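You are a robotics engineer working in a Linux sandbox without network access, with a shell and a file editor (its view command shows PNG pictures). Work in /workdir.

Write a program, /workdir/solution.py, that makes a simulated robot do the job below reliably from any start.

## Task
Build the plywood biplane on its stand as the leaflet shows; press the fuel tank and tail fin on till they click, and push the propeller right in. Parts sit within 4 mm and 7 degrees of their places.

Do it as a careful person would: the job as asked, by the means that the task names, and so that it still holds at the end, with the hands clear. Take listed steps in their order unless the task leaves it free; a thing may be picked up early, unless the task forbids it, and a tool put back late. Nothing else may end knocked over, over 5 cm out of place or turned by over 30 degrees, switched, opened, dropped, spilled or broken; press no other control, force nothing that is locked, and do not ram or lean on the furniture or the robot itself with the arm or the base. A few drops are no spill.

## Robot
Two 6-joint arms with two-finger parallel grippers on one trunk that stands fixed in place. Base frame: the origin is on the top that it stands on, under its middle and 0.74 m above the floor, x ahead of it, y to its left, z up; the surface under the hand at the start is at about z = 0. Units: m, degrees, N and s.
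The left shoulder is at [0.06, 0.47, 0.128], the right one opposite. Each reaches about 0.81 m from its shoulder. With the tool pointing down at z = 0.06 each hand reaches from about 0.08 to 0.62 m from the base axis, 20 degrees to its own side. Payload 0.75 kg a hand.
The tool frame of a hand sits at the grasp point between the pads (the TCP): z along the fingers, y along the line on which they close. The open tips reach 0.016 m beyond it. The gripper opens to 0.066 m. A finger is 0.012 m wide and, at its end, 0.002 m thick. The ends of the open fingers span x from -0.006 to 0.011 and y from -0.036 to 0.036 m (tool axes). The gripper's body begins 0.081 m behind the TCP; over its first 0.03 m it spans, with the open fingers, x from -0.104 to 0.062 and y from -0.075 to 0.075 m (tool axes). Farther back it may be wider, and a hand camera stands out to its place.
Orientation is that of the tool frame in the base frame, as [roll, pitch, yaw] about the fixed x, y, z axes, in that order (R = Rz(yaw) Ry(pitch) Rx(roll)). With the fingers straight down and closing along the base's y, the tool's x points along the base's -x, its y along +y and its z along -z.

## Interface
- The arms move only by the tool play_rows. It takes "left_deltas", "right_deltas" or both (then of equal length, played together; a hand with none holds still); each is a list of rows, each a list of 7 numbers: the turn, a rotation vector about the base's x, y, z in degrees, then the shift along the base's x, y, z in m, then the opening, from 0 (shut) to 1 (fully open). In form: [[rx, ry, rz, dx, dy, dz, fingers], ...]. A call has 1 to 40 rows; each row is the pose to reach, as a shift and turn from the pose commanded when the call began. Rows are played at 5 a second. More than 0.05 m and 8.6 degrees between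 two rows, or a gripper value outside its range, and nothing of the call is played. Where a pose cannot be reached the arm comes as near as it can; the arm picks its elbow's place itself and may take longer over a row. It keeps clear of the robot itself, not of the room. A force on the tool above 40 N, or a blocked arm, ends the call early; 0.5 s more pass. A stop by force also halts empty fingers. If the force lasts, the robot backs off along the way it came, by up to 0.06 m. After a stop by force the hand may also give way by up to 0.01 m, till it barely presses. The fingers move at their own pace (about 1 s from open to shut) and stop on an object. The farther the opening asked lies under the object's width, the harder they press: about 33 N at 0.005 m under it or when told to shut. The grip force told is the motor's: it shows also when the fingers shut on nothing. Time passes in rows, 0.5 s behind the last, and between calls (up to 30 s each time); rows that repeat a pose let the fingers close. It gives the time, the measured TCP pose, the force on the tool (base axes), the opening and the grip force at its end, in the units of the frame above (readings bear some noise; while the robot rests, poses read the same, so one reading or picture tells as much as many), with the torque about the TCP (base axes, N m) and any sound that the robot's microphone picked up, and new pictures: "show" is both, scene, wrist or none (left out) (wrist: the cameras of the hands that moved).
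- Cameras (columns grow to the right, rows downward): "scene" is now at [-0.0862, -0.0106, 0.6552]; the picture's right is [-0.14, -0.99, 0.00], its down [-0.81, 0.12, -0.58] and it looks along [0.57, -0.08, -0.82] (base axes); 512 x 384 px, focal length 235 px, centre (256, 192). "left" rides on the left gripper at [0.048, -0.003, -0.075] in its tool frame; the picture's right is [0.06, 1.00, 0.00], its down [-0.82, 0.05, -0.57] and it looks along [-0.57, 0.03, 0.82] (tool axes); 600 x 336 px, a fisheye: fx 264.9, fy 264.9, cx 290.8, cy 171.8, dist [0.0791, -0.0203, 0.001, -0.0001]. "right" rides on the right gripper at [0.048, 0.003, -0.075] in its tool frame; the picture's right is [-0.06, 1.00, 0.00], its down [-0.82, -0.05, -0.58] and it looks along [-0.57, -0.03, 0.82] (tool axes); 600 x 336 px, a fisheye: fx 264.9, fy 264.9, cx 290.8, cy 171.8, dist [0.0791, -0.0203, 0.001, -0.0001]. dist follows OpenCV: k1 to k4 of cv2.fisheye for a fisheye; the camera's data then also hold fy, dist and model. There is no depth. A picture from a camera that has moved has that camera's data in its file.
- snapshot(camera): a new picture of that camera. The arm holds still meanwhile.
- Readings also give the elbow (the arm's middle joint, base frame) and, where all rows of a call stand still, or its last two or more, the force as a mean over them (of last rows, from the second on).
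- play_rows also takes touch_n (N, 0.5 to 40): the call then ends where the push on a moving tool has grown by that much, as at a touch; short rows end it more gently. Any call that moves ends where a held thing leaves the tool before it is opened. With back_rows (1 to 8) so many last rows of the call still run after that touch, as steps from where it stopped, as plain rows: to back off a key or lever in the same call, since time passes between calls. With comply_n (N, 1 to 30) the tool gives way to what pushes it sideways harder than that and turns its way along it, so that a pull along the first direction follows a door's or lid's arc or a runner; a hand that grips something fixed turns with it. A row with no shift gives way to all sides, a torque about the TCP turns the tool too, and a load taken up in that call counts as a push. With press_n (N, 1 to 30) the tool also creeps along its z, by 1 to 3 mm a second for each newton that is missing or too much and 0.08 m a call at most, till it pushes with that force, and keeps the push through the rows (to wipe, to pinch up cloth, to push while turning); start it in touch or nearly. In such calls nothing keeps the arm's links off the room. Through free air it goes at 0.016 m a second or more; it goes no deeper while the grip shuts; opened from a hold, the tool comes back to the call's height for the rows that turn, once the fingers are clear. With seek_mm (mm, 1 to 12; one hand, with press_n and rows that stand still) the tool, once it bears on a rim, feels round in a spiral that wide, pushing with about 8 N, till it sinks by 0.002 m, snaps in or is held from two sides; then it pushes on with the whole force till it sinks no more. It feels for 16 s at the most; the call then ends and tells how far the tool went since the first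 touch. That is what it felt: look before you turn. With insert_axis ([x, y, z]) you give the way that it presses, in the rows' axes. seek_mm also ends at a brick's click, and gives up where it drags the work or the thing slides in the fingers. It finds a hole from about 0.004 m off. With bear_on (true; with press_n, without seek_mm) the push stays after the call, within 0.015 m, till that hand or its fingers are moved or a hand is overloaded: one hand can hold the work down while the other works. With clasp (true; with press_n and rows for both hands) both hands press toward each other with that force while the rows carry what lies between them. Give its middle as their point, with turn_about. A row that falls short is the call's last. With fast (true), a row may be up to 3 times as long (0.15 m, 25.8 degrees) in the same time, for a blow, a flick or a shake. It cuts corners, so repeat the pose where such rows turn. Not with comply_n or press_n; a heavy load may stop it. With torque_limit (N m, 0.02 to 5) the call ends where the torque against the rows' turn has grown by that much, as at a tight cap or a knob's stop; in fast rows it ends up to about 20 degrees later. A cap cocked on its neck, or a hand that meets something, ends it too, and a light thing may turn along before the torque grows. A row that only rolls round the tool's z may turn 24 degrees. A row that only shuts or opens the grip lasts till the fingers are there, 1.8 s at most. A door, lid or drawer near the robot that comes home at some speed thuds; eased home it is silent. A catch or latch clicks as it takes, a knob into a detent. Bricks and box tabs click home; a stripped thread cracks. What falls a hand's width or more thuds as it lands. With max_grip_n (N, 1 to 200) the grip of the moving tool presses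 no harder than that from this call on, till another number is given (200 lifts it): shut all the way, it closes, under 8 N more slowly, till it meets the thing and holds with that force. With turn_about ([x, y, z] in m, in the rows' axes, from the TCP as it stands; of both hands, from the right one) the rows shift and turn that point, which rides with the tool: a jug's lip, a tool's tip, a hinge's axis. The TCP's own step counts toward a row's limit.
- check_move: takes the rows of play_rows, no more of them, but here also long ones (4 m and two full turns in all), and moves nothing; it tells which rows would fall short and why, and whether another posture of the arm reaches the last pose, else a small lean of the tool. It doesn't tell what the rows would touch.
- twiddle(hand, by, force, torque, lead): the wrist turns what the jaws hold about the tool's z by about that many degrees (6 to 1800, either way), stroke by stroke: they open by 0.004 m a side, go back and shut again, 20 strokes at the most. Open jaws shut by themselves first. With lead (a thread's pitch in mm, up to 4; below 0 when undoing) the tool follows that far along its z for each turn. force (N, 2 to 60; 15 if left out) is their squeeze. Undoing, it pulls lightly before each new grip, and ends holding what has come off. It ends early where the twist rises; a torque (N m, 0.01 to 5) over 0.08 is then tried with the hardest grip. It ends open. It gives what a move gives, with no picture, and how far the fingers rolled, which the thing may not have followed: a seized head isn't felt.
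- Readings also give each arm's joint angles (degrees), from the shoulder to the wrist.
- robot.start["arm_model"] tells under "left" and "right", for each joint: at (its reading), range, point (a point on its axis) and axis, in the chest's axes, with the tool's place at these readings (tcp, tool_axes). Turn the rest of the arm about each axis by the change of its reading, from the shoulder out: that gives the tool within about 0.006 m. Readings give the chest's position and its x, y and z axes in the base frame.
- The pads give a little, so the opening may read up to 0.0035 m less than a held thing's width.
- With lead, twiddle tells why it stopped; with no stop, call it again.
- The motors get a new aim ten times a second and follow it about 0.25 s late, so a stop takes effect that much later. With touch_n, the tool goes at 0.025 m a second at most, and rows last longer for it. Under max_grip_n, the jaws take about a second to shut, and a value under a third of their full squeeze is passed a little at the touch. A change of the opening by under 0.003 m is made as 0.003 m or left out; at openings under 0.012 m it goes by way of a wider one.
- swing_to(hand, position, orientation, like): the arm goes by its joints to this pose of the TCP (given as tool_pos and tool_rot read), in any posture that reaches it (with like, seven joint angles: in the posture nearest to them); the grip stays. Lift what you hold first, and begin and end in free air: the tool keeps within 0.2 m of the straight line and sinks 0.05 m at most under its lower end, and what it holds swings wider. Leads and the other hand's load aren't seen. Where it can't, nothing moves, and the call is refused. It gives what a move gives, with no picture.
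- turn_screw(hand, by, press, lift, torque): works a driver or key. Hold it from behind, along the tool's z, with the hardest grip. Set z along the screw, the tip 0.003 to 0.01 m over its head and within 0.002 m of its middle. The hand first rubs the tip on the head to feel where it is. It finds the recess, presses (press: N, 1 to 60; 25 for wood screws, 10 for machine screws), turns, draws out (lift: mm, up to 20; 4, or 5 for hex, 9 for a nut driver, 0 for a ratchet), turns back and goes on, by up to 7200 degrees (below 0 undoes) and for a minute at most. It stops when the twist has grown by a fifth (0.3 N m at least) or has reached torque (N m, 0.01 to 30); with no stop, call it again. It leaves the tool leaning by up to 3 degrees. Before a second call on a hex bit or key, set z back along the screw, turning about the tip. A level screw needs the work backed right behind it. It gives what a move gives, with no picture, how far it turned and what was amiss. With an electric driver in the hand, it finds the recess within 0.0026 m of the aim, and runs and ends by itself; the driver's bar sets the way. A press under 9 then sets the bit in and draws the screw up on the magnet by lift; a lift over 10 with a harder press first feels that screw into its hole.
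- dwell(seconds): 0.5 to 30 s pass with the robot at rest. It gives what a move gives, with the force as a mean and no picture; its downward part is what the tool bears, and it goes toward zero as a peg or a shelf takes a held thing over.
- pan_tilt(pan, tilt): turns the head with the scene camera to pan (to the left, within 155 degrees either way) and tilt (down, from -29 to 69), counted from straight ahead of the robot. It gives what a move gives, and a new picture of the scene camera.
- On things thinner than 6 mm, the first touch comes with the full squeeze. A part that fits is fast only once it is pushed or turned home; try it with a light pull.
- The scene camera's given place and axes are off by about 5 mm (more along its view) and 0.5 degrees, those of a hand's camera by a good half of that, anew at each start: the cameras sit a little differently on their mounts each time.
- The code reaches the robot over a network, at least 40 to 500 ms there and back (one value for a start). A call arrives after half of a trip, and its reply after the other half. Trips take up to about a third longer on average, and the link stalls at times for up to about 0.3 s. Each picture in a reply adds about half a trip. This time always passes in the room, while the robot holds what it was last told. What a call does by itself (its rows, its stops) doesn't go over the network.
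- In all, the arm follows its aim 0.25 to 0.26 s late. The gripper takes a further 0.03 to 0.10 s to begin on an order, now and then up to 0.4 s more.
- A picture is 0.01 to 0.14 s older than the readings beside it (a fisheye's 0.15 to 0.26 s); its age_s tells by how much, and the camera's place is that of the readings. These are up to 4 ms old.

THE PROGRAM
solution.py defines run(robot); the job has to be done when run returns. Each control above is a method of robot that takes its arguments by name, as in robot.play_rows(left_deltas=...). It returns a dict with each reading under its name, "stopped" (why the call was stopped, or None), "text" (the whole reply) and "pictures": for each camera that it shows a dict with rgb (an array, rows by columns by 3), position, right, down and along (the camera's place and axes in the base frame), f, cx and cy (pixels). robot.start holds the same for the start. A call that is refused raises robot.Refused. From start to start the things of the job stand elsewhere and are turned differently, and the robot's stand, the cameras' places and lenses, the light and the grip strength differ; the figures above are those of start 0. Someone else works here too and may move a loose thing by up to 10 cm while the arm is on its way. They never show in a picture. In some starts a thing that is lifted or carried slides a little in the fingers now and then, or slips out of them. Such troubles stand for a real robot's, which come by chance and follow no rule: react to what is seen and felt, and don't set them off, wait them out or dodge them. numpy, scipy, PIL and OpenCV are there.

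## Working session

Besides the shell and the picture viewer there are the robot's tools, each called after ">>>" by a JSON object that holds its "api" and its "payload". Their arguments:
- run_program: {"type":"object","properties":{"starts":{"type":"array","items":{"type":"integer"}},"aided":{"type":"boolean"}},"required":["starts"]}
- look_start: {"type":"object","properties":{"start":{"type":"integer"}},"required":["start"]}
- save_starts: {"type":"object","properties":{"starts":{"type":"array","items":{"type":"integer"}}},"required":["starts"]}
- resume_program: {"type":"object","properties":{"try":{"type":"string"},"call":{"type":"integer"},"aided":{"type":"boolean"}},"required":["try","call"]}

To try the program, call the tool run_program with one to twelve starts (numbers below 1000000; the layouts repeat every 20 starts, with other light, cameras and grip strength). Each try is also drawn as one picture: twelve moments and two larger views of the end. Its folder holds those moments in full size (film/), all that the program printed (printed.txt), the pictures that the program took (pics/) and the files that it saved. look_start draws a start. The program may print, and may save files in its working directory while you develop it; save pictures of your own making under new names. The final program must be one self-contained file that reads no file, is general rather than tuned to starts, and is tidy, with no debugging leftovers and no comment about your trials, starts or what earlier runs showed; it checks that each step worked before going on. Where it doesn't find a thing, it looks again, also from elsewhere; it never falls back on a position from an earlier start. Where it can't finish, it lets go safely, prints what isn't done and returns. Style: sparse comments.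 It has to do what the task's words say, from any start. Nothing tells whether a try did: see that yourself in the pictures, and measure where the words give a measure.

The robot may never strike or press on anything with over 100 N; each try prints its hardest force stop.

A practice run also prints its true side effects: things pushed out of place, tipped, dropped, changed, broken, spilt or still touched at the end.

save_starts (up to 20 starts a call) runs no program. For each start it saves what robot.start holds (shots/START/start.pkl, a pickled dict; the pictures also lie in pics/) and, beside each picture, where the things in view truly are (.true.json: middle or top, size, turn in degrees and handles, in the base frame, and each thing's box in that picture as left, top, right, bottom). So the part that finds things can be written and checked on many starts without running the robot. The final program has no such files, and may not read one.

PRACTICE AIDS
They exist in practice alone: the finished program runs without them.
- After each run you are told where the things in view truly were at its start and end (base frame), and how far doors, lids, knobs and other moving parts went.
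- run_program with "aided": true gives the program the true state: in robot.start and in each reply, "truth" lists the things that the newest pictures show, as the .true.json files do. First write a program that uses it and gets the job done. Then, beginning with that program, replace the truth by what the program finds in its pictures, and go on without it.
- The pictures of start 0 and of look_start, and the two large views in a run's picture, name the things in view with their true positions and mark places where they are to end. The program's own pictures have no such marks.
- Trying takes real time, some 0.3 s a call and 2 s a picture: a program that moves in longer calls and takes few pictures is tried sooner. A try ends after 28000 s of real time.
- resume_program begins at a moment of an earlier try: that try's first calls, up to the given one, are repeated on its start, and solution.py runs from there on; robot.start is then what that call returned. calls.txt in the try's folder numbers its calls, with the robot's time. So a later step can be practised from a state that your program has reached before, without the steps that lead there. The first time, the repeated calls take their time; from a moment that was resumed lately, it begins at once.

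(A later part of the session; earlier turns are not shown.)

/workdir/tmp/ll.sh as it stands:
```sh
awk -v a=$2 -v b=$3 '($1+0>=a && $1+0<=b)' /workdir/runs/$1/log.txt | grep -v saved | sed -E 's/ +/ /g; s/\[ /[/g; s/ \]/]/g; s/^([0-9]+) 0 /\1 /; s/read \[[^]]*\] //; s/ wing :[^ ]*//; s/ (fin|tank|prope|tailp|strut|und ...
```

>>> {"api": "run_program", "payload": {"starts": [304,307,308,310,312,313,315,316,317,319,320,321]}}

```text
start 304: the program ran to its end; ended at 1476 s after 643 calls; force stops 0; side effects: none; picture: runs/051_start304/film.png
truly, at the start (base frame, m): biplane stand middle [0.248, -0.054, 0.041], turned -91.0 degrees; undercarriage middle [0.252, -0.292, 0.04], turned -86.0 degrees; lower wing middle [0.291, 0.18, 0.028], turned -86.0 degrees; fuselage middle [0.251, -0.171, 0.035], turned -72.0 degrees; wing strut middle [0.26, -0.374, 0.036], turned -86.0 degrees; wing strut middle [0.262, -0.412, 0.036], turned -86.0 degrees; upper wing middle [0.364, 0.185, 0.028], turned -86.0 degrees; tailplane middle [0.216, 0.248, 0.028], turned -86.0 degrees; propeller middle [0.281, -0.447, 0.043], turned 4.0 degrees; fuel tank middle [0.222, 0.154, 0.023], turned 4.0 degrees; tail fin middle [0.127, 0.126, 0.006], turned -52.0 degrees; wing parts board middle [0.296, 0.181, 0.013], turned -86.0 degrees; fuselage parts board middle [0.304, -0.355, 0.025], turned -86.0 degrees; biplane leaflet middle [0.568, -0.005, 0.133], turned -89.0 degrees
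truly, at the end (base frame, m): biplane stand middle [0.248, -0.058, 0.041], turned -89.0 degrees; undercarriage middle [0.222, -0.059, 0.044], turned -89.0 degrees; lower wing middle [0.222, -0.059, 0.063], turned -88.0 degrees; fuselage middle [0.389, -0.028, 0.042], turned -81.0 degrees; wing strut middle [0.225, -0.136, 0.092], turned -88.0 degrees; wing strut middle [0.219, 0.019, 0.092], turned -88.0 degrees; upper wing middle [0.367, -0.032, 0.069], turned -80.0 degrees; tailplane middle [0.452, -0.017, 0.017], turned -81.0 degrees; propeller middle [0.122, -0.22, 0.008], turned -62.0 degrees; fuel tank middle [0.37, -0.032, 0.078], turned -81.0 degrees; tail fin middle [0.46, -0.017, 0.04], turned -81.0 degrees; fuselage parts board middle [0.303, -0.355, 0.025], turned -86.0 degrees; wing parts board middle [0.296, 0.181, 0.013], turned -86.0 degrees; biplane leaflet middle [0.568, -0.005, 0.133], turned -89.0 degrees
self.fit, thing)
    ~~~~~~~~~~~~^^^^^^^^^^^^^^^^^
  File "/workdir/src/i_job.py", line 606, in persist
    raise Trouble('giving up on the %s' % thing.name)
a_kin.Trouble: giving up on the propeller

done 9

start 307: the program ran to its end; ended at 871 s after 402 calls; force stops 0; side effects: none; picture: runs/051_start307/film.png
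truly, at the start (base frame, m): biplane stand middle [0.286, 0.019, 0.041], turned -26.0 degrees; undercarriage middle [0.305, -0.179, 0.04], turned -93.0 degrees; lower wing middle [0.333, 0.362, 0.028], turned -85.0 degrees; fuselage middle [0.402, -0.235, 0.051], turned 177.0 degrees; wing strut middle [0.303, -0.261, 0.036], turned -93.0 degrees; wing strut middle [0.3, -0.299, 0.036], turned -93.0 degrees; upper wing middle [0.406, 0.369, 0.028], turned -85.0 degrees; tailplane middle [0.256, 0.427, 0.028], turned -85.0 degrees; propeller middle [0.314, -0.336, 0.043], turned -3.0 degrees; fuel tank middle [0.191, 0.33, 0.007], turned 93.0 degrees; tail fin middle [0.155, 0.189, 0.006], turned 44.0 degrees; fuselage parts board middle [0.349, -0.248, 0.025], turned -93.0 degrees; wing parts board middle [0.338, 0.363, 0.013], turned -85.0 degrees; biplane leaflet middle [0.596, 0.088, 0.133], turned -92.0 degrees
truly, at the end (base frame, m): biplane stand middle [0.286, 0.017, 0.041], turned -26.0 degrees; undercarriage middle [0.274, -0.006, 0.043], turned -26.0 degrees; lower wing middle [0.274, -0.006, 0.063], turned -26.0 degrees; fuselage middle [0.287, 0.019, 0.101], turned -26.0 degrees; wing strut middle [0.344, -0.04, 0.092], turned -25.0 degrees; upper wing middle [0.274, -0.006, 0.121], turned -26.0 degrees; tailplane middle [0.317, 0.081, 0.095], turned -25.0 degrees; propeller middle [0.253, -0.051, 0.086], turned -25.0 degrees; fuel tank middle [0.274, -0.006, 0.131], turned -26.0 degrees; tail fin middle [0.318, 0.082, 0.12], turned -26.0 degrees; wing parts board middle [0.338, 0.363, 0.013], turned -85.0 degrees; fuselage parts board middle [0.347, -0.249, 0.025], turned -93.0 degrees; biplane leaflet middle [0.596, 0.088, 0.133], turned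 -92.0 degrees
done 10

start 308: the program ran to its end; ended at 1131 s after 496 calls; force stops 0; side effects: none; picture: runs/051_start308/film.png
truly, at the start (base frame, m): biplane stand middle [0.333, -0.012, 0.041], turned -83.0 degrees; undercarriage middle [0.124, -0.224, 0.036], turned -71.0 degrees; lower wing middle [0.318, 0.302, 0.028], turned -94.0 degrees; fuselage middle [0.16, -0.117, 0.035], turned 93.0 degrees; wing strut middle [0.279, -0.296, 0.036], turned -87.0 degrees; wing strut middle [0.281, -0.334, 0.036], turned -87.0 degrees; upper wing middle [0.391, 0.297, 0.028], turned -94.0 degrees; tailplane middle [0.253, 0.38, 0.028], turned -94.0 degrees; propeller middle [0.299, -0.37, 0.043], turned 3.0 degrees; fuel tank middle [0.277, 0.158, 0.01], turned 87.0 degrees; tail fin middle [0.158, 0.111, 0.006], turned 142.0 degrees; wing parts board middle [0.323, 0.302, 0.013], turned -94.0 degrees; fuselage parts board middle [0.324, -0.278, 0.025], turned -87.0 degrees; biplane leaflet middle [0.584, -0.013, 0.133], turned -80.0 degrees
truly, at the end (base frame, m): biplane stand middle [0.333, -0.013, 0.041], turned -83.0 degrees; undercarriage middle [0.307, -0.016, 0.043], turned -83.0 degrees; lower wing middle [0.307, -0.017, 0.063], turned -83.0 degrees; fuselage middle [0.336, -0.013, 0.101], turned -84.0 degrees; wing strut middle [0.317, -0.094, 0.092], turned -83.0 degrees; wing strut middle [0.298, 0.061, 0.092], turned -83.0 degrees; upper wing middle [0.307, -0.016, 0.121], turned -83.0 degrees; tailplane middle [0.404, -0.005, 0.095], turned -84.0 degrees; propeller middle [0.258, -0.022, 0.086], turned -84.0 degrees; fuel tank middle [0.307, -0.017, 0.131], turned 97.0 degrees; tail fin middle [0.405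, -0.005, 0.12], turned -84.0 degrees; wing parts board middle [0.323, 0.302, 0.013], turned -94.0 degrees; fuselage parts board middle [0.323, -0.278, 0.025], turned -87.0 degrees; biplane leaflet middle [0.584, -0.013, 0.133], turned -80.0 degrees
done 10

start 310: the program ran to its end; ended at 1055 s after 482 calls; force stops 0; side effects: none; picture: runs/051_start310/film.png
truly, at the start (base frame, m): biplane stand middle [0.301, -0.08, 0.041], turned -122.0 degrees; undercarriage middle [0.302, -0.284, 0.04], turned -91.0 degrees; lower wing middle [0.327, 0.207, 0.028], turned -95.0 degrees; fuselage middle [0.358, -0.539, 0.035], turned -101.0 degrees; wing strut middle [0.302, -0.366, 0.036], turned -91.0 degrees; wing strut middle [0.301, -0.404, 0.036], turned -91.0 degrees; upper wing middle [0.399, 0.201, 0.028], turned -95.0 degrees; tailplane middle [0.262, 0.285, 0.028], turned -95.0 degrees; propeller middle [0.317, -0.441, 0.043], turned -1.0 degrees; fuel tank middle [0.161, 0.301, 0.007], turned 143.0 degrees; tail fin middle [0.177, 0.168, 0.006], turned 131.0 degrees; fuselage parts board middle [0.348, -0.351, 0.025], turned -91.0 degrees; wing parts board middle [0.332, 0.207, 0.013], turned -95.0 degrees; biplane leaflet middle [0.576, -0.013, 0.133], turned -89.0 degrees
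truly, at the end (base frame, m): biplane stand middle [0.3, -0.081, 0.041], turned -121.0 degrees; undercarriage middle [0.278, -0.068, 0.043], turned 59.0 degrees; lower wing middle [0.278, -0.068, 0.063], turned -120.0 degrees; fuselage middle [0.302, -0.083, 0.101], turned -121.0 degrees; wing strut middle [0.238, -0.135, 0.092], turned 60.0 degrees; wing strut middle [0.317, 0.0, 0.092], turned -120.0 degrees; upper wing middle [0.278, -0.068, 0.121], turned -120.0 degrees; tailplane middle [0.361, -0.118, 0.095], turned -121.0 degrees; propeller middle [0.235, -0.042, 0.086], turned -121.0 degrees; fuel tank middle [0.278, -0.068, 0.131], turned -122.0 degrees; tail fin middle [0.362, -0.119, 0.12], turned -122.0 degrees; fuselage parts board middle [0.348, -0.351, 0.025], turned -91.0 degrees; wing parts board middle [0.332, 0.207, 0.013], turned -95.0 degrees; biplane leaflet middle [0.576, -0.013, 0.133], turned -89.0 degrees
done 10

start 312: the program ran to its end; ended at 1425 s after 590 calls; force stops 0; side effects: none; picture: runs/051_start312/film.png
truly, at the start (base frame, m): biplane stand middle [0.292, 0.022, 0.041], turned 15.0 degrees; undercarriage middle [0.288, -0.181, 0.04], turned -87.0 degrees; lower wing middle [0.336, 0.332, 0.028], turned -92.0 degrees; fuselage middle [0.391, -0.225, 0.051], turned -177.0 degrees; wing strut middle [0.295, -0.262, 0.036], turned -87.0 degrees; wing strut middle [0.297, -0.3, 0.036], turned -87.0 degrees; upper wing middle [0.409, 0.33, 0.028], turned -92.0 degrees; tailplane middle [0.267, 0.406, 0.028], turned -92.0 degrees; propeller middle [0.315, -0.336, 0.043], turned 3.0 degrees; fuel tank middle [0.197, 0.368, 0.007], turned -17.0 degrees; tail fin middle [0.231, 0.185, 0.006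], turned 16.0 degrees; fuselage parts board middle [0.34, -0.244, 0.025], turned -87.0 degrees; wing parts board middle [0.341, 0.332, 0.013], turned -92.0 degrees; biplane leaflet middle [0.591, 0.094, 0.133], turned -96.0 degrees
truly, at the end (base frame, m): biplane stand middle [0.286, 0.038, 0.041], turned 15.0 degrees; undercarriage middle [0.293, 0.012, 0.043], turned 15.0 degrees; lower wing middle [0.294, 0.013, 0.063], turned 15.0 degrees; fuselage middle [0.285, 0.04, 0.101], turned 16.0 degrees; wing strut middle [0.369, 0.033, 0.092], turned 15.0 degrees; wing strut middle [0.218, -0.008, 0.092], turned -165.0 degrees; upper wing middle [0.293, 0.012, 0.121], turned 15.0 degrees; tailplane middle [0.266, 0.105, 0.095], turned 16.0 degrees; propeller middle [0.307, -0.036, 0.086], turned -165.0 degrees; fuel tank middle [0.293, 0.012, 0.131], turned -164.0 degrees; tail fin middle [0.266, 0.107, 0.12], turned 17.0 degrees; wing parts board middle [0.341, 0.332, 0.013], turned -92.0 degrees; fuselage parts board middle [0.338, -0.245, 0.025], turned -86.0 degrees; biplane leaflet middle [0.591, 0.094, 0.133], turned -96.0 degrees
done 10

start 313: the program ran to its end; ended at 1054 s after 476 calls; force stops 0; side effects: none; picture: runs/051_start313/film.png
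truly, at the start (base frame, m): biplane stand middle [0.297, -0.028, 0.041], turned 56.0 degrees; undercarriage middle [0.091, -0.233, 0.036], turned -2.0 degrees; lower wing middle [0.275, 0.258, 0.028], turned -84.0 degrees; fuselage middle [0.295, -0.169, 0.035], turned 88.0 degrees; wing strut middle [0.258, -0.365, 0.036], turned -85.0 degrees; wing strut middle [0.262, -0.403, 0.036], turned -85.0 degrees; upper wing middle [0.347, 0.266, 0.028], turned -84.0 degrees; tailplane middle [0.197, 0.323, 0.028], turned -84.0 degrees; propeller middle [0.281, -0.438, 0.043], turned 5.0 degrees; fuel tank middle [0.131, 0.131, 0.007], turned -84.0 degrees; tail fin middle [0.276, 0.114, 0.006], turned 35.0 degrees; fuselage parts board middle [0.303, -0.345, 0.025], turned -85.0 degrees; wing parts board middle [0.28, 0.259, 0.013], turned -84.0 degrees; biplane leaflet middle [0.562, -0.054, 0.133], turned -92.0 degrees
truly, at the end (base frame, m): biplane stand middle [0.297, -0.028, 0.041], turned 55.0 degrees; undercarriage middle [0.318, -0.043, 0.043], turned 55.0 degrees; lower wing middle [0.318, -0.043, 0.063], turned -126.0 degrees; fuselage middle [0.295, -0.027, 0.101], turned 54.0 degrees; wing strut middle [0.364, 0.02, 0.092], turned -125.0 degrees; wing strut middle [0.273, -0.107, 0.092], turned -125.0 degrees; upper wing middle [0.319, -0.043, 0.121], turned -125.0 degrees; tailplane middle [0.239, 0.013, 0.095], turned 54.0 degrees; propeller middle [0.359, -0.072, 0.086], turned 55.0 degrees; fuel tank middle [0.318, -0.043, 0.131], turned -126.0 degrees; tail fin middle [0.238, 0.014, 0.12], turned 54.0 degrees; fuselage parts board middle [0.302, -0.345, 0.025], turned -85.0 degrees; wing parts board middle [0.28, 0.259, 0.013], turned -84.0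 degrees; biplane leaflet middle [0.562, -0.054, 0.133], turned -92.0 degrees
done 10

start 315: the program ran to its end; ended at 1229 s after 509 calls; force stops 0; side effects: none; picture: runs/051_start315/film.png
truly, at the start (base frame, m): biplane stand middle [0.286, -0.029, 0.041], turned -94.0 degrees; undercarriage middle [0.249, -0.239, 0.04], turned -98.0 degrees; lower wing middle [0.264, 0.243, 0.028], turned -84.0 degrees; fuselage middle [0.34, -0.303, 0.051], turned 172.0 degrees; wing strut middle [0.239, -0.321, 0.036], turned -98.0 degrees; wing strut middle [0.233, -0.358, 0.036], turned -98.0 degrees; upper wing middle [0.336, 0.25, 0.028], turned -84.0 degrees; tailplane middle [0.186, 0.307, 0.028], turned -84.0 degrees; propeller middle [0.244, -0.397, 0.043], turned -8.0 degrees; fuel tank middle [0.159, 0.171, 0.018], turned 98.0 degrees; tail fin middle [0.261, 0.086, 0.006], turned -31.0 degrees; wing parts board middle [0.268, 0.243, 0.013], turned -84.0 degrees; biplane leaflet middle [0.539, 0.001, 0.133], turned -96.0 degrees; fuselage parts board middle [0.287, -0.311, 0.025], turned -98.0 degrees
truly, at the end (base frame, m): biplane stand middle [0.286, -0.03, 0.041], turned -94.0 degrees; undercarriage middle [0.26, -0.029, 0.043], turned -94.0 degrees; lower wing middle [0.26, -0.028, 0.063], turned -93.0 degrees; fuselage middle [0.288, -0.03, 0.101], turned -94.0 degrees; wing strut middle [0.255, -0.106, 0.092], turned -93.0 degrees; wing strut middle [0.264, 0.049, 0.092], turned -93.0 degrees; upper wing middle [0.26, -0.029, 0.121], turned -93.0 degrees; tailplane middle [0.357, -0.035, 0.095], turned -95.0 degrees; propeller middle [0.21, -0.025, 0.086], turned -94.0 degrees; fuel tank middle [0.26, -0.028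, 0.131], turned -94.0 degrees; tail fin middle [0.358, -0.035, 0.12], turned -95.0 degrees; fuselage parts board middle [0.286, -0.312, 0.025], turned -98.0 degrees; wing parts board middle [0.268, 0.243, 0.013], turned -84.0 degrees; biplane leaflet middle [0.539, 0.001, 0.133], turned -96.0 degrees
done 10

start 316: the program ran to its end; ended at 1387 s after 619 calls; force stops 0; side effects: none; picture: runs/051_start316/film.png
truly, at the start (base frame, m): biplane stand middle [0.324, 0.061, 0.041], turned -117.0 degrees; undercarriage middle [0.277, -0.122, 0.04], turned -94.0 degrees; lower wing middle [0.297, 0.391, 0.028], turned -79.0 degrees; fuselage middle [0.373, -0.179, 0.051], turned 176.0 degrees; wing strut middle [0.273, -0.204, 0.036], turned -94.0 degrees; wing strut middle [0.271, -0.242, 0.036], turned -94.0 degrees; upper wing middle [0.369, 0.405, 0.028], turned -79.0 degrees; tailplane middle [0.214, 0.448, 0.028], turned -79.0 degrees; propeller middle [0.284, -0.279, 0.043], turned -4.0 degrees; fuel tank middle [0.232, 0.356, 0.023], turned 11.0 degrees; tail fin middle [0.283, 0.232, 0.006], turned -81.0 degrees; fuselage parts board middle [0.32, -0.191, 0.025], turned -94.0 degrees; wing parts board middle [0.302, 0.392, 0.013], turned -79.0 degrees; biplane leaflet middle [0.602, 0.09, 0.133], turned -88.0 degrees
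truly, at the end (base frame, m): biplane stand middle [0.322, 0.059, 0.041], turned -116.0 degrees; undercarriage middle [0.298, 0.07, 0.043], turned -116.0 degrees; lower wing middle [0.298, 0.07, 0.063], turned -114.0 degrees; fuselage middle [0.324, 0.058, 0.101], turned -116.0 degrees; wing strut middle [0.266, -0.001, 0.092], turned 66.0 degrees; wing strut middle [0.33, 0.141, 0.092], turned -115.0 degrees; upper wing middle [0.298, 0.07, 0.121], turned -115.0 degrees; tailplane middle [0.385, 0.028, 0.095], turned -115.0 degrees; propeller middle [0.252, 0.092, 0.086], turned -115.0 degrees; fuel tank middle [0.298, 0.07, 0.131], turned 64.0 degrees; tail fin middle [0.387, 0.028, 0.12], turned -115.0 degrees; wing parts board middle [0.302, 0.392, 0.013], turned -79.0 degrees; fuselage parts board middle [0.319, -0.19, 0.025], turned -93.0 degrees; biplane leaflet middle [0.602, 0.09, 0.133], turned -88.0 degrees
done 10

start 317: the program ran to its end; ended at 1096 s after 441 calls; force stops 0; side effects: none; picture: runs/051_start317/film.png
truly, at the start (base frame, m): biplane stand middle [0.285, 0.077, 0.041], turned 89.0 degrees; undercarriage middle [0.311, -0.128, 0.04], turned -88.0 degrees; lower wing middle [0.328, 0.439, 0.028], turned -90.0 degrees; fuselage middle [0.413, -0.175, 0.051], turned -178.0 degrees; wing strut middle [0.316, -0.21, 0.036], turned -88.0 degrees; wing strut middle [0.317, -0.248, 0.036], turned -88.0 degrees; upper wing middle [0.401, 0.438, 0.028], turned -90.0 degrees; tailplane middle [0.258, 0.512, 0.028], turned -90.0 degrees; propeller middle [0.335, -0.284, 0.043], turned 2.0 degrees; fuel tank middle [0.192, 0.434, 0.007], turned -108.0 degrees; tail fin middle [0.153, 0.268, 0.006], turned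 -55.0 degrees; fuselage parts board middle [0.361, -0.192, 0.025], turned -88.0 degrees; biplane leaflet middle [0.606, 0.045, 0.133], turned -89.0 degrees; wing parts board middle [0.333, 0.439, 0.013], turned -90.0 degrees
truly, at the end (base frame, m): biplane stand middle [0.284, 0.074, 0.041], turned 88.0 degrees; undercarriage middle [0.31, 0.073, 0.043], turned -92.0 degrees; lower wing middle [0.31, 0.073, 0.063], turned -92.0 degrees; fuselage middle [0.282, 0.074, 0.101], turned 89.0 degrees; wing strut middle [0.313, 0.151, 0.092], turned 88.0 degrees; wing strut middle [0.307, -0.005, 0.092], turned -92.0 degrees; upper wing middle [0.31, 0.073, 0.121], turned -92.0 degrees; tailplane middle [0.213, 0.075, 0.095], turned 89.0 degrees; propeller middle [0.36, 0.072, 0.086], turned 89.0 degrees; fuel tank middle [0.31, 0.073, 0.131], turned -91.0 degrees; tail fin middle [0.212, 0.075, 0.12], turned 90.0 degrees; wing parts board middle [0.333, 0.439, 0.013], turned -90.0 degrees; fuselage parts board middle [0.359, -0.195, 0.025], turned -87.0 degrees; biplane leaflet middle [0.606, 0.045, 0.133], turned -89.0 degrees
done 10

start 319: the program ran to its end; ended at 1817 s after 753 calls; force stops 0; side effects: none; picture: runs/051_start319/film.png
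truly, at the start (base frame, m): biplane stand middle [0.278, -0.049, 0.041], turned 89.0 degrees; undercarriage middle [0.116, -0.16, 0.036], turned 63.0 degrees; lower wing middle [0.27, 0.259, 0.028], turned -58.0 degrees; fuselage middle [0.177, -0.342, 0.035], turned -178.0 degrees; wing strut middle [0.29, -0.36, 0.036], turned -88.0 degrees; wing strut middle [0.291, -0.398, 0.036], turned -88.0 degrees; upper wing middle [0.332, 0.298, 0.028], turned -58.0 degrees; tailplane middle [0.172, 0.282, 0.028], turned -58.0 degrees; propeller middle [0.308, -0.434, 0.043], turned 2.0 degrees; fuel tank middle [0.214, 0.152, 0.016], turned 87.0 degrees; tail fin middle [0.208, 0.118, 0.006], turned 121.0 degrees; fuselage parts board middle [0.336, -0.343, 0.025], turned -88.0 degrees; wing parts board middle [0.274, 0.261, 0.013], turned -58.0 degrees; biplane leaflet middle [0.616, -0.034, 0.133], turned -88.0 degrees
truly, at the end (base frame, m): biplane stand middle [0.278, -0.059, 0.041], turned 91.0 degrees; undercarriage middle [0.286, 0.037, 0.03], turned -115.0 degrees; lower wing middle [0.274, 0.047, 0.045], turned 69.0 degrees; fuselage middle [0.23, 0.068, 0.063], turned 69.0 degrees; wing strut middle [0.227, -0.013, 0.079], turned -113.0 degrees; upper wing middle [0.243, 0.068, 0.095], turned -112.0 degrees; tailplane middle [0.177, 0.081, 0.02], turned 68.0 degrees; propeller middle [0.307, -0.434, 0.043], turned 1.0 degrees; fuel tank middle [0.239, 0.071, 0.103], turned 69.0 degrees; tail fin middle [0.453, -0.169, 0.022], turned 119.0 degrees; fuselage parts board middle [0.335, -0.343, 0.025], turned -89.0 degrees; wing parts board middle [0.274, 0.261, 0.013], turned -58.0 degrees; biplane leaflet middle [0.616, -0.034, 0.133], turned -88.0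 degrees
rsist(self.fit, thing)
    ~~~~~~~~~~~~^^^^^^^^^^^^^^^^^
  File "/workdir/src/i_job.py", line 606, in persist
    raise Trouble('giving up on the %s' % thing.name)
a_kin.Trouble: giving up on the fin

done 8

start 320: the program ran to its end; ended at 1066 s after 439 calls; force stops 0; side effects: none; picture: runs/051_start320/film.png
truly, at the start (base frame, m): biplane stand middle [0.252, -0.013, 0.041], turned 118.0 degrees; undercarriage middle [0.281, -0.161, 0.036], turned 176.0 degrees; lower wing middle [0.275, 0.263, 0.028], turned -91.0 degrees; fuselage middle [0.29, -0.547, 0.035], turned -94.0 degrees; wing strut middle [0.247, -0.376, 0.036], turned -93.0 degrees; wing strut middle [0.244, -0.414, 0.036], turned -93.0 degrees; upper wing middle [0.348, 0.262, 0.028], turned -91.0 degrees; tailplane middle [0.206, 0.336, 0.028], turned -91.0 degrees; propeller middle [0.258, -0.452, 0.043], turned -3.0 degrees; fuel tank middle [0.135, 0.202, 0.007], turned 89.0 degrees; tail fin middle [0.203, 0.177, 0.038], turned -1.0 degrees; biplane leaflet middle [0.534, -0.045, 0.133], turned -93.0 degrees; wing parts board middle [0.28, 0.263, 0.013], turned -91.0 degrees; fuselage parts board middle [0.293, -0.363, 0.025], turned -93.0 degrees
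truly, at the end (base frame, m): biplane stand middle [0.251, -0.015, 0.041], turned 117.0 degrees; undercarriage middle [0.275, -0.004, 0.043], turned 117.0 degrees; lower wing middle [0.274, -0.004, 0.063], turned -63.0 degrees; fuselage middle [0.25, -0.017, 0.101], turned 117.0 degrees; wing strut middle [0.239, 0.066, 0.092], turned -63.0 degrees; wing strut middle [0.31, -0.073, 0.092], turned -63.0 degrees; upper wing middle [0.275, -0.004, 0.121], turned -63.0 degrees; tailplane middle [0.189, -0.048, 0.095], turned 117.0 degrees; propeller middle [0.319, 0.019, 0.086], turned 117.0 degrees; fuel tank middle [0.275, -0.003, 0.131], turned -63.0 degrees; tail fin middle [0.187, -0.048, 0.12], turned 117.0 degrees; fuselage parts board middle [0.292, -0.363, 0.025], turned -94.0 degrees; wing parts board middle [0.281, 0.263, 0.013], turned -91.0 degrees; biplane leaflet middle [0.534, -0.045, 0.133], turned -93.0 degrees
done 10

start 321: the program ran to its end; ended at 1162 s after 485 calls; force stops 0; side effects: none; picture: runs/051_start321/film.png
truly, at the start (base frame, m): biplane stand middle [0.328, 0.07, 0.041], turned -101.0 degrees; undercarriage middle [0.294, -0.165, 0.04], turned -83.0 degrees; lower wing middle [0.33, 0.356, 0.028], turned -94.0 degrees; fuselage middle [0.167, -0.164, 0.035], turned -166.0 degrees; wing strut middle [0.307, -0.246, 0.036], turned -83.0 degrees; wing strut middle [0.312, -0.284, 0.036], turned -83.0 degrees; upper wing middle [0.403, 0.35, 0.028], turned -94.0 degrees; tailplane middle [0.265, 0.433, 0.028], turned -94.0 degrees; propeller middle [0.332, -0.318, 0.043], turned 7.0 degrees; fuel tank middle [0.194, 0.308, 0.007], turned 14.0 degrees; tail fin middle [0.17, 0.223, 0.006],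 turned -116.0 degrees; wing parts board middle [0.335, 0.355, 0.013], turned -94.0 degrees; fuselage parts board middle [0.35, -0.224, 0.025], turned -83.0 degrees; biplane leaflet middle [0.602, 0.047, 0.133], turned -93.0 degrees
truly, at the end (base frame, m): biplane stand middle [0.322, 0.062, 0.041], turned -98.0 degrees; undercarriage middle [0.297, 0.065, 0.043], turned -98.0 degrees; lower wing middle [0.297, 0.065, 0.063], turned -97.0 degrees; fuselage middle [0.325, 0.062, 0.101], turned -97.0 degrees; wing strut middle [0.286, -0.012, 0.092], turned -97.0 degrees; wing strut middle [0.307, 0.142, 0.092], turned -97.0 degrees; upper wing middle [0.297, 0.065, 0.121], turned -97.0 degrees; tailplane middle [0.393, 0.053, 0.095], turned -97.0 degrees; propeller middle [0.247, 0.071, 0.086], turned -97.0 degrees; fuel tank middle [0.297, 0.065, 0.131], turned 83.0 degrees; tail fin middle [0.394, 0.053, 0.12], turned -98.0 degrees; wing parts board middle [0.335, 0.355, 0.013], turned -94.0 degrees; fuselage parts board middle [0.35, -0.224, 0.025], turned -83.0 degrees; biplane leaflet middle [0.602, 0.047, 0.133], turned -93.0 degrees
done 10
```

```bash
cd /workdir; for r in runs/051_*; do echo "== $r"; grep -E 'TROUBLE| > |!!' $r/log.txt | grep -v 'heard: snap$' | awk '$1>45' | cut -c1-100 | head -28; grep 'DONE prop' $r/log.txt | sed 's/.*clicks/clicks/'; done
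```

```text
== runs/051_start304
409 0  > withdraw propeller 
426 0  > withdraw propeller 
449 0  TROUBLE the fuselage is not where it should be
449 0  > recover propeller
451 962  > look_over
461 0  TROUBLE the fuselage is not where it should be
461 0  > recover propeller
463 992  > look_over
473 0  TROUBLE the fuselage is not where it should be
473 0  > recover propeller
475 1024  > look_over
481 0  > put_down right
488 0  > drag propeller
527 0  TROUBLE the fuselage is not where it should be
527 0  > recover propeller
529 1163  > look_over
539 0  TROUBLE the fuselage is not where it should be
539 0  > recover propeller
541 1195  > look_over
551 0  TROUBLE the fuselage is not where it should be
551 0  > recover propeller
553 1227  > look_over
559 0  > put_down right
580 0  TROUBLE the fuselage is not where it should be
580 0  > recover propeller
582 1298  > look_over
592 0  TROUBLE the fuselage is not where it should be
592 0  > recover propeller
== runs/051_start307
382 0  > centre fin 52
clicks 2
== runs/051_start308
56 0  > search fin
clicks 2
== runs/051_start310
423 0  > centre fin 52
440 0  > centre upper wing 48
459 0  > press propeller (0.3,)
clicks 2
== runs/051_start312
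88 0  > withdraw lower wing 
217 508   !! play_rows stopped in row 12 (left hand): the held thing left the tool; the commanded po
217 508  TROUBLE a move ended early: stopped in row 12 (left hand): the held thing left the tool; th
217 508  > recover upper wing
218 510  > search upper wing
338 0  TROUBLE the fin is not where it should be
338 0  > recover fin
342 0  > search fin
417 0  > withdraw propeller 
434 0  > withdraw propeller 
451 0  > withdraw propeller 
469 1101  > withdraw propeller STUCK
473 0  TROUBLE the propeller is not where it should be
473 0  > recover propeller
478 0  > look_over
482 0  > look_over
484 1137  > search propeller
536 0  > withdraw propeller 
570 0  > press propeller (0.3,)
clicks 2
== runs/051_start313
46 0  > search fin
80 0  > move_aside fin
83 0  > drag fin
113 0  > put_down left
131 310   !! play_rows stopped in row 10 (left hand): the held thing left the tool; the commanded po
131 310  TROUBLE a move ended early: stopped in row 10 (left hand): the held thing left the tool; th
131 310  > recover lower wing
132 312  > search lower wing
398 0  > withdraw fin 
clicks 2
== runs/051_start315
69 0  > move_aside fin
84 0  > put_down left
184 0  > withdraw strut 
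452 0  > centre fin 52
469 0  > reseat
492 0  > press propeller (0.3,)
clicks 2
== runs/051_start316
190 0  TROUBLE the strut has turned in the fingers
190 0  > recover strut
192 387  > look_over
242 0  TROUBLE the strut has turned in the fingers
242 0  > recover strut
244 507  > look_over
433 0  > move_aside fin
433 0  > put_down left
541 0  > centre fin 52
557 0  > centre upper wing 48
574 0  > centre upper wing 48
594 0  > press propeller (0.3,)
clicks 2
== runs/051_start317
94 0  > withdraw lower wing 
251 0  > drag tank
418 0  > press propeller (0.3,)
clicks 2
== runs/051_start319
92 236   !! play_rows stopped in row 7 (left hand): the held thing left the tool; the commanded pose
92 236  TROUBLE a move ended early: stopped in row 7 (left hand): the held thing left the tool; the 
92 236  > recover lower wing
93 237  > search lower wing
270 0  > press upper wing (6,)
284 0  TROUBLE the upper wing is not home
284 0  > recover upper wing
322 0  > press upper wing (6,)
335 0  TROUBLE the upper wing is not home
335 0  > recover upper wing
414 0  > press tank (12, 19, 26)
509 0  > withdraw fin 
533 0  TROUBLE the fin is not home
533 0  > recover fin
551 0  TROUBLE the fuselage is not where it should be
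551 0  > recover fin
553 1264  > look_over
565 0  TROUBLE the fuselage is not where it should be
565 0  > recover fin
567 1294  > look_over
570 0  > put_down right
577 0  > drag fin
619 0  TROUBLE the fuselage is not where it should be
619 0  > recover fin
621 1441  > look_over
633 0  TROUBLE the fuselage is not where it should be
633 0  > recover fin
635 1472  > look_over
== runs/051_start320
190 0  > withdraw strut 
clicks 2
== runs/051_start321
89 212   !! play_rows stopped in row 8 (left hand): the held thing left the tool; the commanded pose
89 212  TROUBLE a move ended early: stopped in row 8 (left hand): the held thing left the tool; the 
89 212  > recover lower wing
90 214  > search lower wing
106 258  TROUBLE the fingers did not close on the lower wing
106 258  > recover lower wing
107 260  > search lower wing
235 0  TROUBLE the strut has turned in the fingers
235 0  > recover strut
237 559  > look_over
238 560   !! play_rows right hand out of reach, approached as far as the arm can: row 1 (row 1: the 
238 560  TROUBLE a move ended early: out of reach
238 560  > recover strut
241 566  > look_over
416 986   !! play_rows heard: pop
419 0  > press fin (12, 19, 26)
clicks 2
```

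```bash
cd /workdir && W=175 bash tmp/ll.sh 051_start304 385 452
```

```text
386 look fusel:0.91/110 *prope:0.97/113
386 plan propeller 4.0 [('right', 6, [19.0, -8.0, 10.0], [-0.5, 0.0, -0.9])]
389 look fusel:0.88/185 *prope:0.90/89
391 look fusel:0.84/160 *prope:0.86/104
394 841 took propeller w 4.8 [-0.6 0. 0.6 0.1 0. -0.]
396 look fusel:0.90/244 *prope:0.95/104
396 plan propeller 3.7 [('right', 6, [20.0, -9.0, 10.0], [-0.5, -0.0, -0.8])]
398 look *stand:0.91/77 lower:0.92/76 *fusel:0.82/128 upper:0.97/117 *prope:0.94/119
398 stage [-2.6 2.6 14. 1. 0. 0. 0.] seen [-3.4 7.5 32.6] rot [-0.6 0.5 -0.2] S [247.2 -54.4]
400 look *stand:0.93/62 lower:0.93/70 *fusel:0.84/145 upper:0.86/132 *prope:0.93/119
400 stage [-2.6 2.6 14. 1. 0. 0. 0.] seen [-2.6 4.5 15.9] rot [-0.3 0.2 0.4] S [247.1 -54.4]
402 look *stand:0.93/66 lower:0.92/61 *fusel:0.84/147 upper:0.81/127 *prope:0.92/118
402 stage [-2.6 2.6 4. 1. 0. 0. 0.] seen [-1.5 1.6 4.] rot [-0.3 0.2 0.2] S [247.1 -54.4]
405 look *stand:0.95/51 lower:0.92/57 *fusel:0.86/151 upper:0.77/127 *prope:0.95/111
405 stage [0.6 -0.6 -1. 1. 0.2 -0.2 -2.] seen [-0.1 -1.3 -1.4] rot [0.2 -0.2 -1.8] S [247.2 -54.5]
407 look *stand:0.92/52 lower:0.95/55 *fusel:0.82/153 upper:0.78/128 *prope:0.93/114
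407 stage [1.5 -0.6 -1. 1. 0.2 -0.2 -2.] seen [1.1 -2.2 -0.3] rot [-0.1 -0. -1.2] S [247.5 -54.]
409 look *stand:0.87/55 lower:0.92/71 *fusel:0.86/146 upper:0.95/111 *prope:0.97/115
409 stage [0 0 10 0 0 0 0] seen [2.1 -0.7 8.8] rot [-1.1 -0.4 0.1] S [247.6 -54.4]
409 > withdraw propeller 
411 look *stand:0.99/50 lower:0.77/36 *fusel:0.86/148 upper:0.94/94 *prope:0.97/118
411 stage [-2.6 -2.6 14. 1. 0. 0. 0.] seen [-2.5 -3.1 15.2] rot [-0.2 -0.4 0.1] S [247.6 -54.4]
413 look *stand:1.00/45 lower:0.60/37 *fusel:0.81/124 upper:0.93/76 *prope:0.98/119
413 stage [-2.6 -2.6 4. 1. 0. 0. 0.] seen [-0.9 -2.6 4.7] rot [0.3 -0.1 0.1] S [247.6 -54.4]
415 look *stand:0.99/44 lower:0.64/38 *fusel:0.82/125 upper:0.93/73 *prope:0.97/116
415 stage [-2.6 -2.6 4. 1. 0. 0. 0.] seen [-3.4 -2.4 4.3] rot [0.3 0.1 -0.] S [247.6 -54.4]
418 look *stand:0.96/44 lower:0.60/36 *fusel:0.79/119 upper:0.94/68 *prope:0.98/113
418 stage [0.6 0.6 -1. 1. 0.2 0.2 -2.] seen [-0.3 -1.6 -1.6] rot [2.3 -0.1 -0.4] S [247.9 -55.2]
420 look *stand:0.99/44 lower:0.56/37 *fusel:0.79/116 upper:0.93/69 *prope:0.98/116
420 stage [1.7 2.6 -1. 1. 0.2 0.2 -2.] seen [-0.2 -1.2 -1.2] rot [1.6 -1.2 -1.2] S [247.8 -56.3]
422 look *stand:0.94/44 lower:0.51/37 *fusel:0.78/117 upper:0.92/68 *prope:0.96/114
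422 stage [2.7 4.6 -1. 1. 0.2 0.2 -2.] seen [-0.2 -1.3 -1.4] rot [1.1 -2. -1.7] S [247.4 -56.8]
424 look *stand:1.00/38 lower:0.03/40 *fusel:0.72/95 upper:0.08/113 *prope:0.98/112
424 stage [3.7 6.6 -1. 1. 0.2 0.2 -2.] seen [-0.3 -1.3 -1.3] rot [3.2 -1. -1.4] S [247.4 -58.4]
426 look *stand:0.98/40 lower:0.41/70 *fusel:0.69/158 upper:0.42/94 *prope:0.96/120
426 stage [0 0 10 0 0 0 0] seen [8.3 12.1 4.] rot [-5. 4.4 1.8] S [247.5 -57.3]
426 > withdraw propeller 
428 look *stand:1.00/37 lower:0.82/68 *fusel:0.86/153 upper:0.95/108 *prope:0.94/118
428 stage [2.6 -2.6 14. 1. 0. 0. 0.] seen [2.4 -3.4 14.5] rot [-0.6 -0.4 0.1] S [247.7 -56.9]
430 look *stand:1.00/40 lower:0.73/43 *fusel:0.86/151 upper:0.95/121 *prope:0.94/104
430 stage [2.6 -2.6 4. 1. 0. 0. 0.] seen [2.7 -3.7 5.8] rot [0.1 0.2 0.2] S [247.7 -57.]
433 look *stand:0.98/42 lower:0.57/39 *fusel:0.83/122 upper:0.10/92 *prope:0.93/112
433 stage [-0.6 0.6 -1. 1. -0.2 0.2 -2.] seen [0.5 -1.4 -1.1] rot [1. 1.6 -0.6] S [248. -56.6]
435 look *stand:0.98/42 lower:0.18/45 *fusel:0.81/107 upper:0.10/90 *prope:0.95/118
435 stage [-1.9 2.6 -1. 1. -0.2 0.2 -2.] seen [-0.7 -0.7 0.3] rot [-0.4 2.1 0.9] S [247.8 -57.1]
437 look *stand:0.98/41 lower:0.19/44 *fusel:0.81/105 upper:0.10/98 *prope:0.94/114
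437 stage [-2.1 4.1 -1. 1. -0.2 0.2 -2.] seen [-0.5 -1.5 -0.2] rot [0.9 1.9 0.3] S [247.7 -57.3]
439 look *stand:0.96/41 lower:0.40/46 *fusel:0.79/99 upper:0.08/93 *prope:0.93/113
439 stage [-2.4 6.1 -1. 1. -0.2 0.2 -2.] seen [0.3 -1.2 -2.2] rot [2.7 2.1 0.2] S [247.7 -57.2]
441 look *stand:0.97/40 lower:0.31/43 *fusel:0.80/109 upper:0.16/79 *prope:0.96/108
441 stage [0.1 -0.6 -2.7 0. -0.1 0.1 -2.] seen [-0. -1.1 -3.8] rot [0.1 -0.7 -1.5] S [247.6 -57.3]
443 look *stand:0.88/28 lower:0.07/50 *fusel:0.72/140 upper:0.57/78 *prope:0.91/108
443 stage [0. 0. -22. 0. -0. -0. -2.5] seen [-0. -1.5 -5.] rot [-6.3 9.3 -2.2] S [247.6 -56.6]
445 look *stand:0.92/32 lower:0.04/30 *fusel:0.79/87 upper:0.13/64 *prope:0.91/116
445 stage [0. 0. -22. 0. -0. -0. -4.] seen [-0. -1.4 -4.8] rot [-5.8 8.6 -2.6] S [247.6 -56.8]
447 look *stand:0.99/31 lower:0.05/40 *fusel:0.83/86 upper:0.12/63 *prope:0.94/114
447 stage [0. 0. -22. 0. -0. -0. -6.] seen [0. -1.4 -4.8] rot [-5.5 8.1 -3.5] S [248.3 -56.]
449 look *stand:0.40/95 lower:0.09/64 *fusel:0.19/161 upper:0.01/107 *prope:0.87/127
449 TROUBLE the fuselage is not where it should be
449 > recover propeller
451 962 > look_over
```

```bash
cd /workdir && W=175 bash tmp/ll.sh 051_start319 484 553; cat tmp/v.py | head -30
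```

```text
487 1123 took fin w 4.7 [0.1 -1.1 -1.3 0.3 0.2 0.]
492 look *stand:0.00/0 lower:0.88/13 upper:1.00/41 *fin:0.91/71
492 plan fin 0.7 [('right', 6, [-0.0, 0.0, 19.0], [-0.0, 0.0, -1.0])]
494 look *stand:0.99/77 fusel:0.89/90 *fusel:0.76/55 upper:0.91/17 *fin:0.91/74
494 stage [-2.6 -2.6 14. 1. 0. 0. 0.] seen [-0.4 -4.7 29.1] rot [0.4 0.5 -0.1] S [275.3 -48.7]
496 look *stand:0.94/79 fusel:0.93/84 *fusel:0.76/44 upper:0.85/24 *fin:0.88/76
496 stage [-2.6 -2.6 14. 1. 0. 0. 0.] seen [-4.1 -3.2 10.3] rot [0.3 0.7 -0.4] S [275.3 -48.6]
498 look *stand:0.96/81 fusel:0.92/83 *fusel:0.73/42 upper:0.77/24 *fin:0.88/74
498 stage [-2.6 -2.6 4. 1. 0. 0. 0.] seen [-2.3 -3.6 1.3] rot [0.2 0.2 -0.3] S [275.3 -48.6]
501 look *stand:0.96/79 fusel:0.93/82 *fusel:0.69/45 upper:0.89/24 *fin:0.89/73
501 stage [0.6 0.6 -1. 1. 0.2 0.2 -2.] seen [-2.8 -3.2 0.] rot [0.4 -1.4 0.2] S [275.2 -48.7]
503 look *stand:0.93/76 fusel:0.92/80 *fusel:0.71/52 upper:0.79/22 *fin:0.89/76
503 stage [2.6 2.6 -1. 1. 0.2 0.2 -2.] seen [-2.6 -2.5 -0.1] rot [0.7 -4.3 -0.9] S [275.2 -48.4]
505 look *stand:0.88/72 fusel:0.98/80 *fusel:0.65/57 upper:0.76/27 *fin:0.90/76
505 stage [4.6 4.6 -1. 1. 0.2 0.2 -2.] seen [-1.8 -2. 0.3] rot [1.3 -3.2 0.4] S [275.1 -48.4]
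507 look *stand:0.86/69 fusel:0.97/80 *fusel:0.68/58 upper:0.64/24 *fin:0.89/76
507 stage [6.6 6.6 -1. 1. 0.2 0.2 -2.] seen [-0.7 -1.7 -0.7] rot [1.8 -3.8 0.5] S [275. -48.6]
509 look *stand:0.79/122 fusel:0.97/92 *fusel:0.74/47 upper:0.80/22 *fin:0.82/75
509 stage [0 0 10 0 0 0 0] seen [5.3 -0.4 7.9] rot [-0.9 5.8 0.9] S [275.2 -48.5]
509 > withdraw fin 
511 look *stand:0.80/131 fusel:0.97/110 *fusel:0.74/43 upper:0.72/19 *fin:0.88/75
511 stage [-2.6 2.6 14. 1. 0. 0. 0.] seen [-2.9 1.5 9.6] rot [0.2 1. -0.7] S [275.2 -48.5]
513 look *stand:0.80/134 fusel:0.96/110 *fusel:0.71/46 upper:0.80/20 *fin:0.88/75
513 stage [-2.6 2.6 4. 1. 0. 0. 0.] seen [-3.4 1.9 0.] rot [0.1 0.8 -0.2] S [275.1 -48.5]
516 look *stand:0.81/128 fusel:0.98/102 *fusel:0.79/50 upper:0.77/21 *fin:0.87/75
516 stage [0.6 -0.6 -1. 1. 0.2 -0.2 -2.] seen [-0.6 2.5 -1.2] rot [-0.2 -0.9 -0.2] S [275.1 -48.4]
518 look *stand:0.82/127 fusel:0.99/102 *fusel:0.77/51 upper:0.70/23 *fin:0.88/75
518 stage [2. -2.6 -1. 1. 0.2 -0.2 -2.] seen [-1.2 2.4 -0.9] rot [0.7 0.4 1.5] S [275.1 -48.5]
520 look *stand:0.81/129 fusel:0.96/102 *fusel:0.83/57 upper:0.79/20 *fin:0.88/75
520 stage [4. -4.6 -1. 1. 0.2 -0.2 -2.] seen [-0.1 0.2 -2.2] rot [1.3 1.7 1.7] S [275.2 -48.2]
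522 look *stand:0.81/131 fusel:0.98/92 *fusel:0.75/60 upper:0.74/22 *fin:0.91/74
522 stage [4.9 -5.6 -1. 1. 0.2 -0.2 -2.] seen [0.1 0.1 -3.6] rot [2.4 0.8 0.3] S [275.2 -47.8]
524 look *stand:0.80/126 fusel:0.98/83 *fusel:0.72/52 upper:0.81/25 *fin:0.87/73
524 stage [0.1 0. -4.1 0. 0.1 -0.1 -2.] seen [-0.2 0.2 -5.6] rot [1.7 0.9 0.] S [275.2 -48.]
526 look *stand:0.90/91 fusel:0.97/80 *fusel:0.69/54 upper:0.79/26 *fin:0.89/75
526 stage [0. 0. -12. 0. -0. -0. -2.5] seen [-0.1 0.6 -9.5] rot [2.7 -3.3 0.1] S [273.8 -50.9]
533 look *stand:0.83/82 fusel:0.93/63 lower:0.64/28 *fusel:0.63/108 upper:0.30/53 *fin:0.70/74
533 TROUBLE the fin is not home
533 > recover fin
538 look stand:0.76/130 fusel:0.95/102 lower:0.90/114 fusel:0.46/64 upper:0.25/164 *fin:0.68/55
538 misfit fin [4.1 -7.1 7.3 0.5]
538 plan fin 0.3 [('right', 6, [0.0, 2.0, 22.0], [0.0, 0.0, -1.0])]
541 look *stand:0.72/116 fusel:0.95/95 lower:0.91/28 fusel:0.63/81 upper:0.28/57 *fin:0.87/51
543 look *stand:0.69/124 fusel:0.96/90 lower:0.91/32 fusel:0.67/81 upper:0.20/65 *fin:0.88/68
547 1252 took fin w 4.7 [0.1 0.1 -2.4 0.4 0.8 -0.1]
549 look *stand:0.71/129 fusel:0.95/105 fusel:0.49/48 upper:0.20/18 *fin:0.86/79
549 plan fin 1.0 [('right', 6, [0.0, 2.0, 19.0], [0.0, 0.0, -1.0])]
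551 look *stand:0.86/76 fusel:0.94/76 *fusel:0.27/43 upper:0.25/24 *fin:0.90/75
551 TROUBLE the fuselage is not where it should be
551 > recover fin
553 1264 > look_over
# tile overlays: v.py RUN n n n ... [cCOLS] [sSCALE]
import os,sys,cv2,numpy as np,glob; sys.path.insert(0,'/workdir/tmp')
from dev import tile
run=sorted(glob.glob('/workdir/runs/'+sys.argv[1]+'*'))[0] if not sys.argv[1].startswith('/') else sys.argv[1]; A=sys.argv[2:]
A=[a if not a.isdigit() else str(min((int(f[:-4]) for f in os.listdir(run+'/ov')),key=lambda n:abs(n-int(a)+.1))) for a in A]
o={a[0]:a[1:] for a in A if not a[0].isdigit()}; sc=float(o.get('s',.7)); ims=[cv2.imread(f'{run}/ov/{a}.jpg') for a in A if a[0].isdigit()]
if 'z' in o: x,y,w,h=map(int,o['z'].split(',')); ims=[i[y:y+h,x:x+w] for i in ims]
tile([cv2.resize(i,None,fx=sc,fy=sc,interpolation=cv2.INTER_AREA if sc<1 else cv2.INTER_CUBIC) for i in ims],int(o.get('c',2)),'/workdir/tmp/o.png')
```

```bash
cd /workdir && python3 tmp/v.py 051_start304 402 407 424 433 441 443 c2 s1
```

```text
(no output)
```

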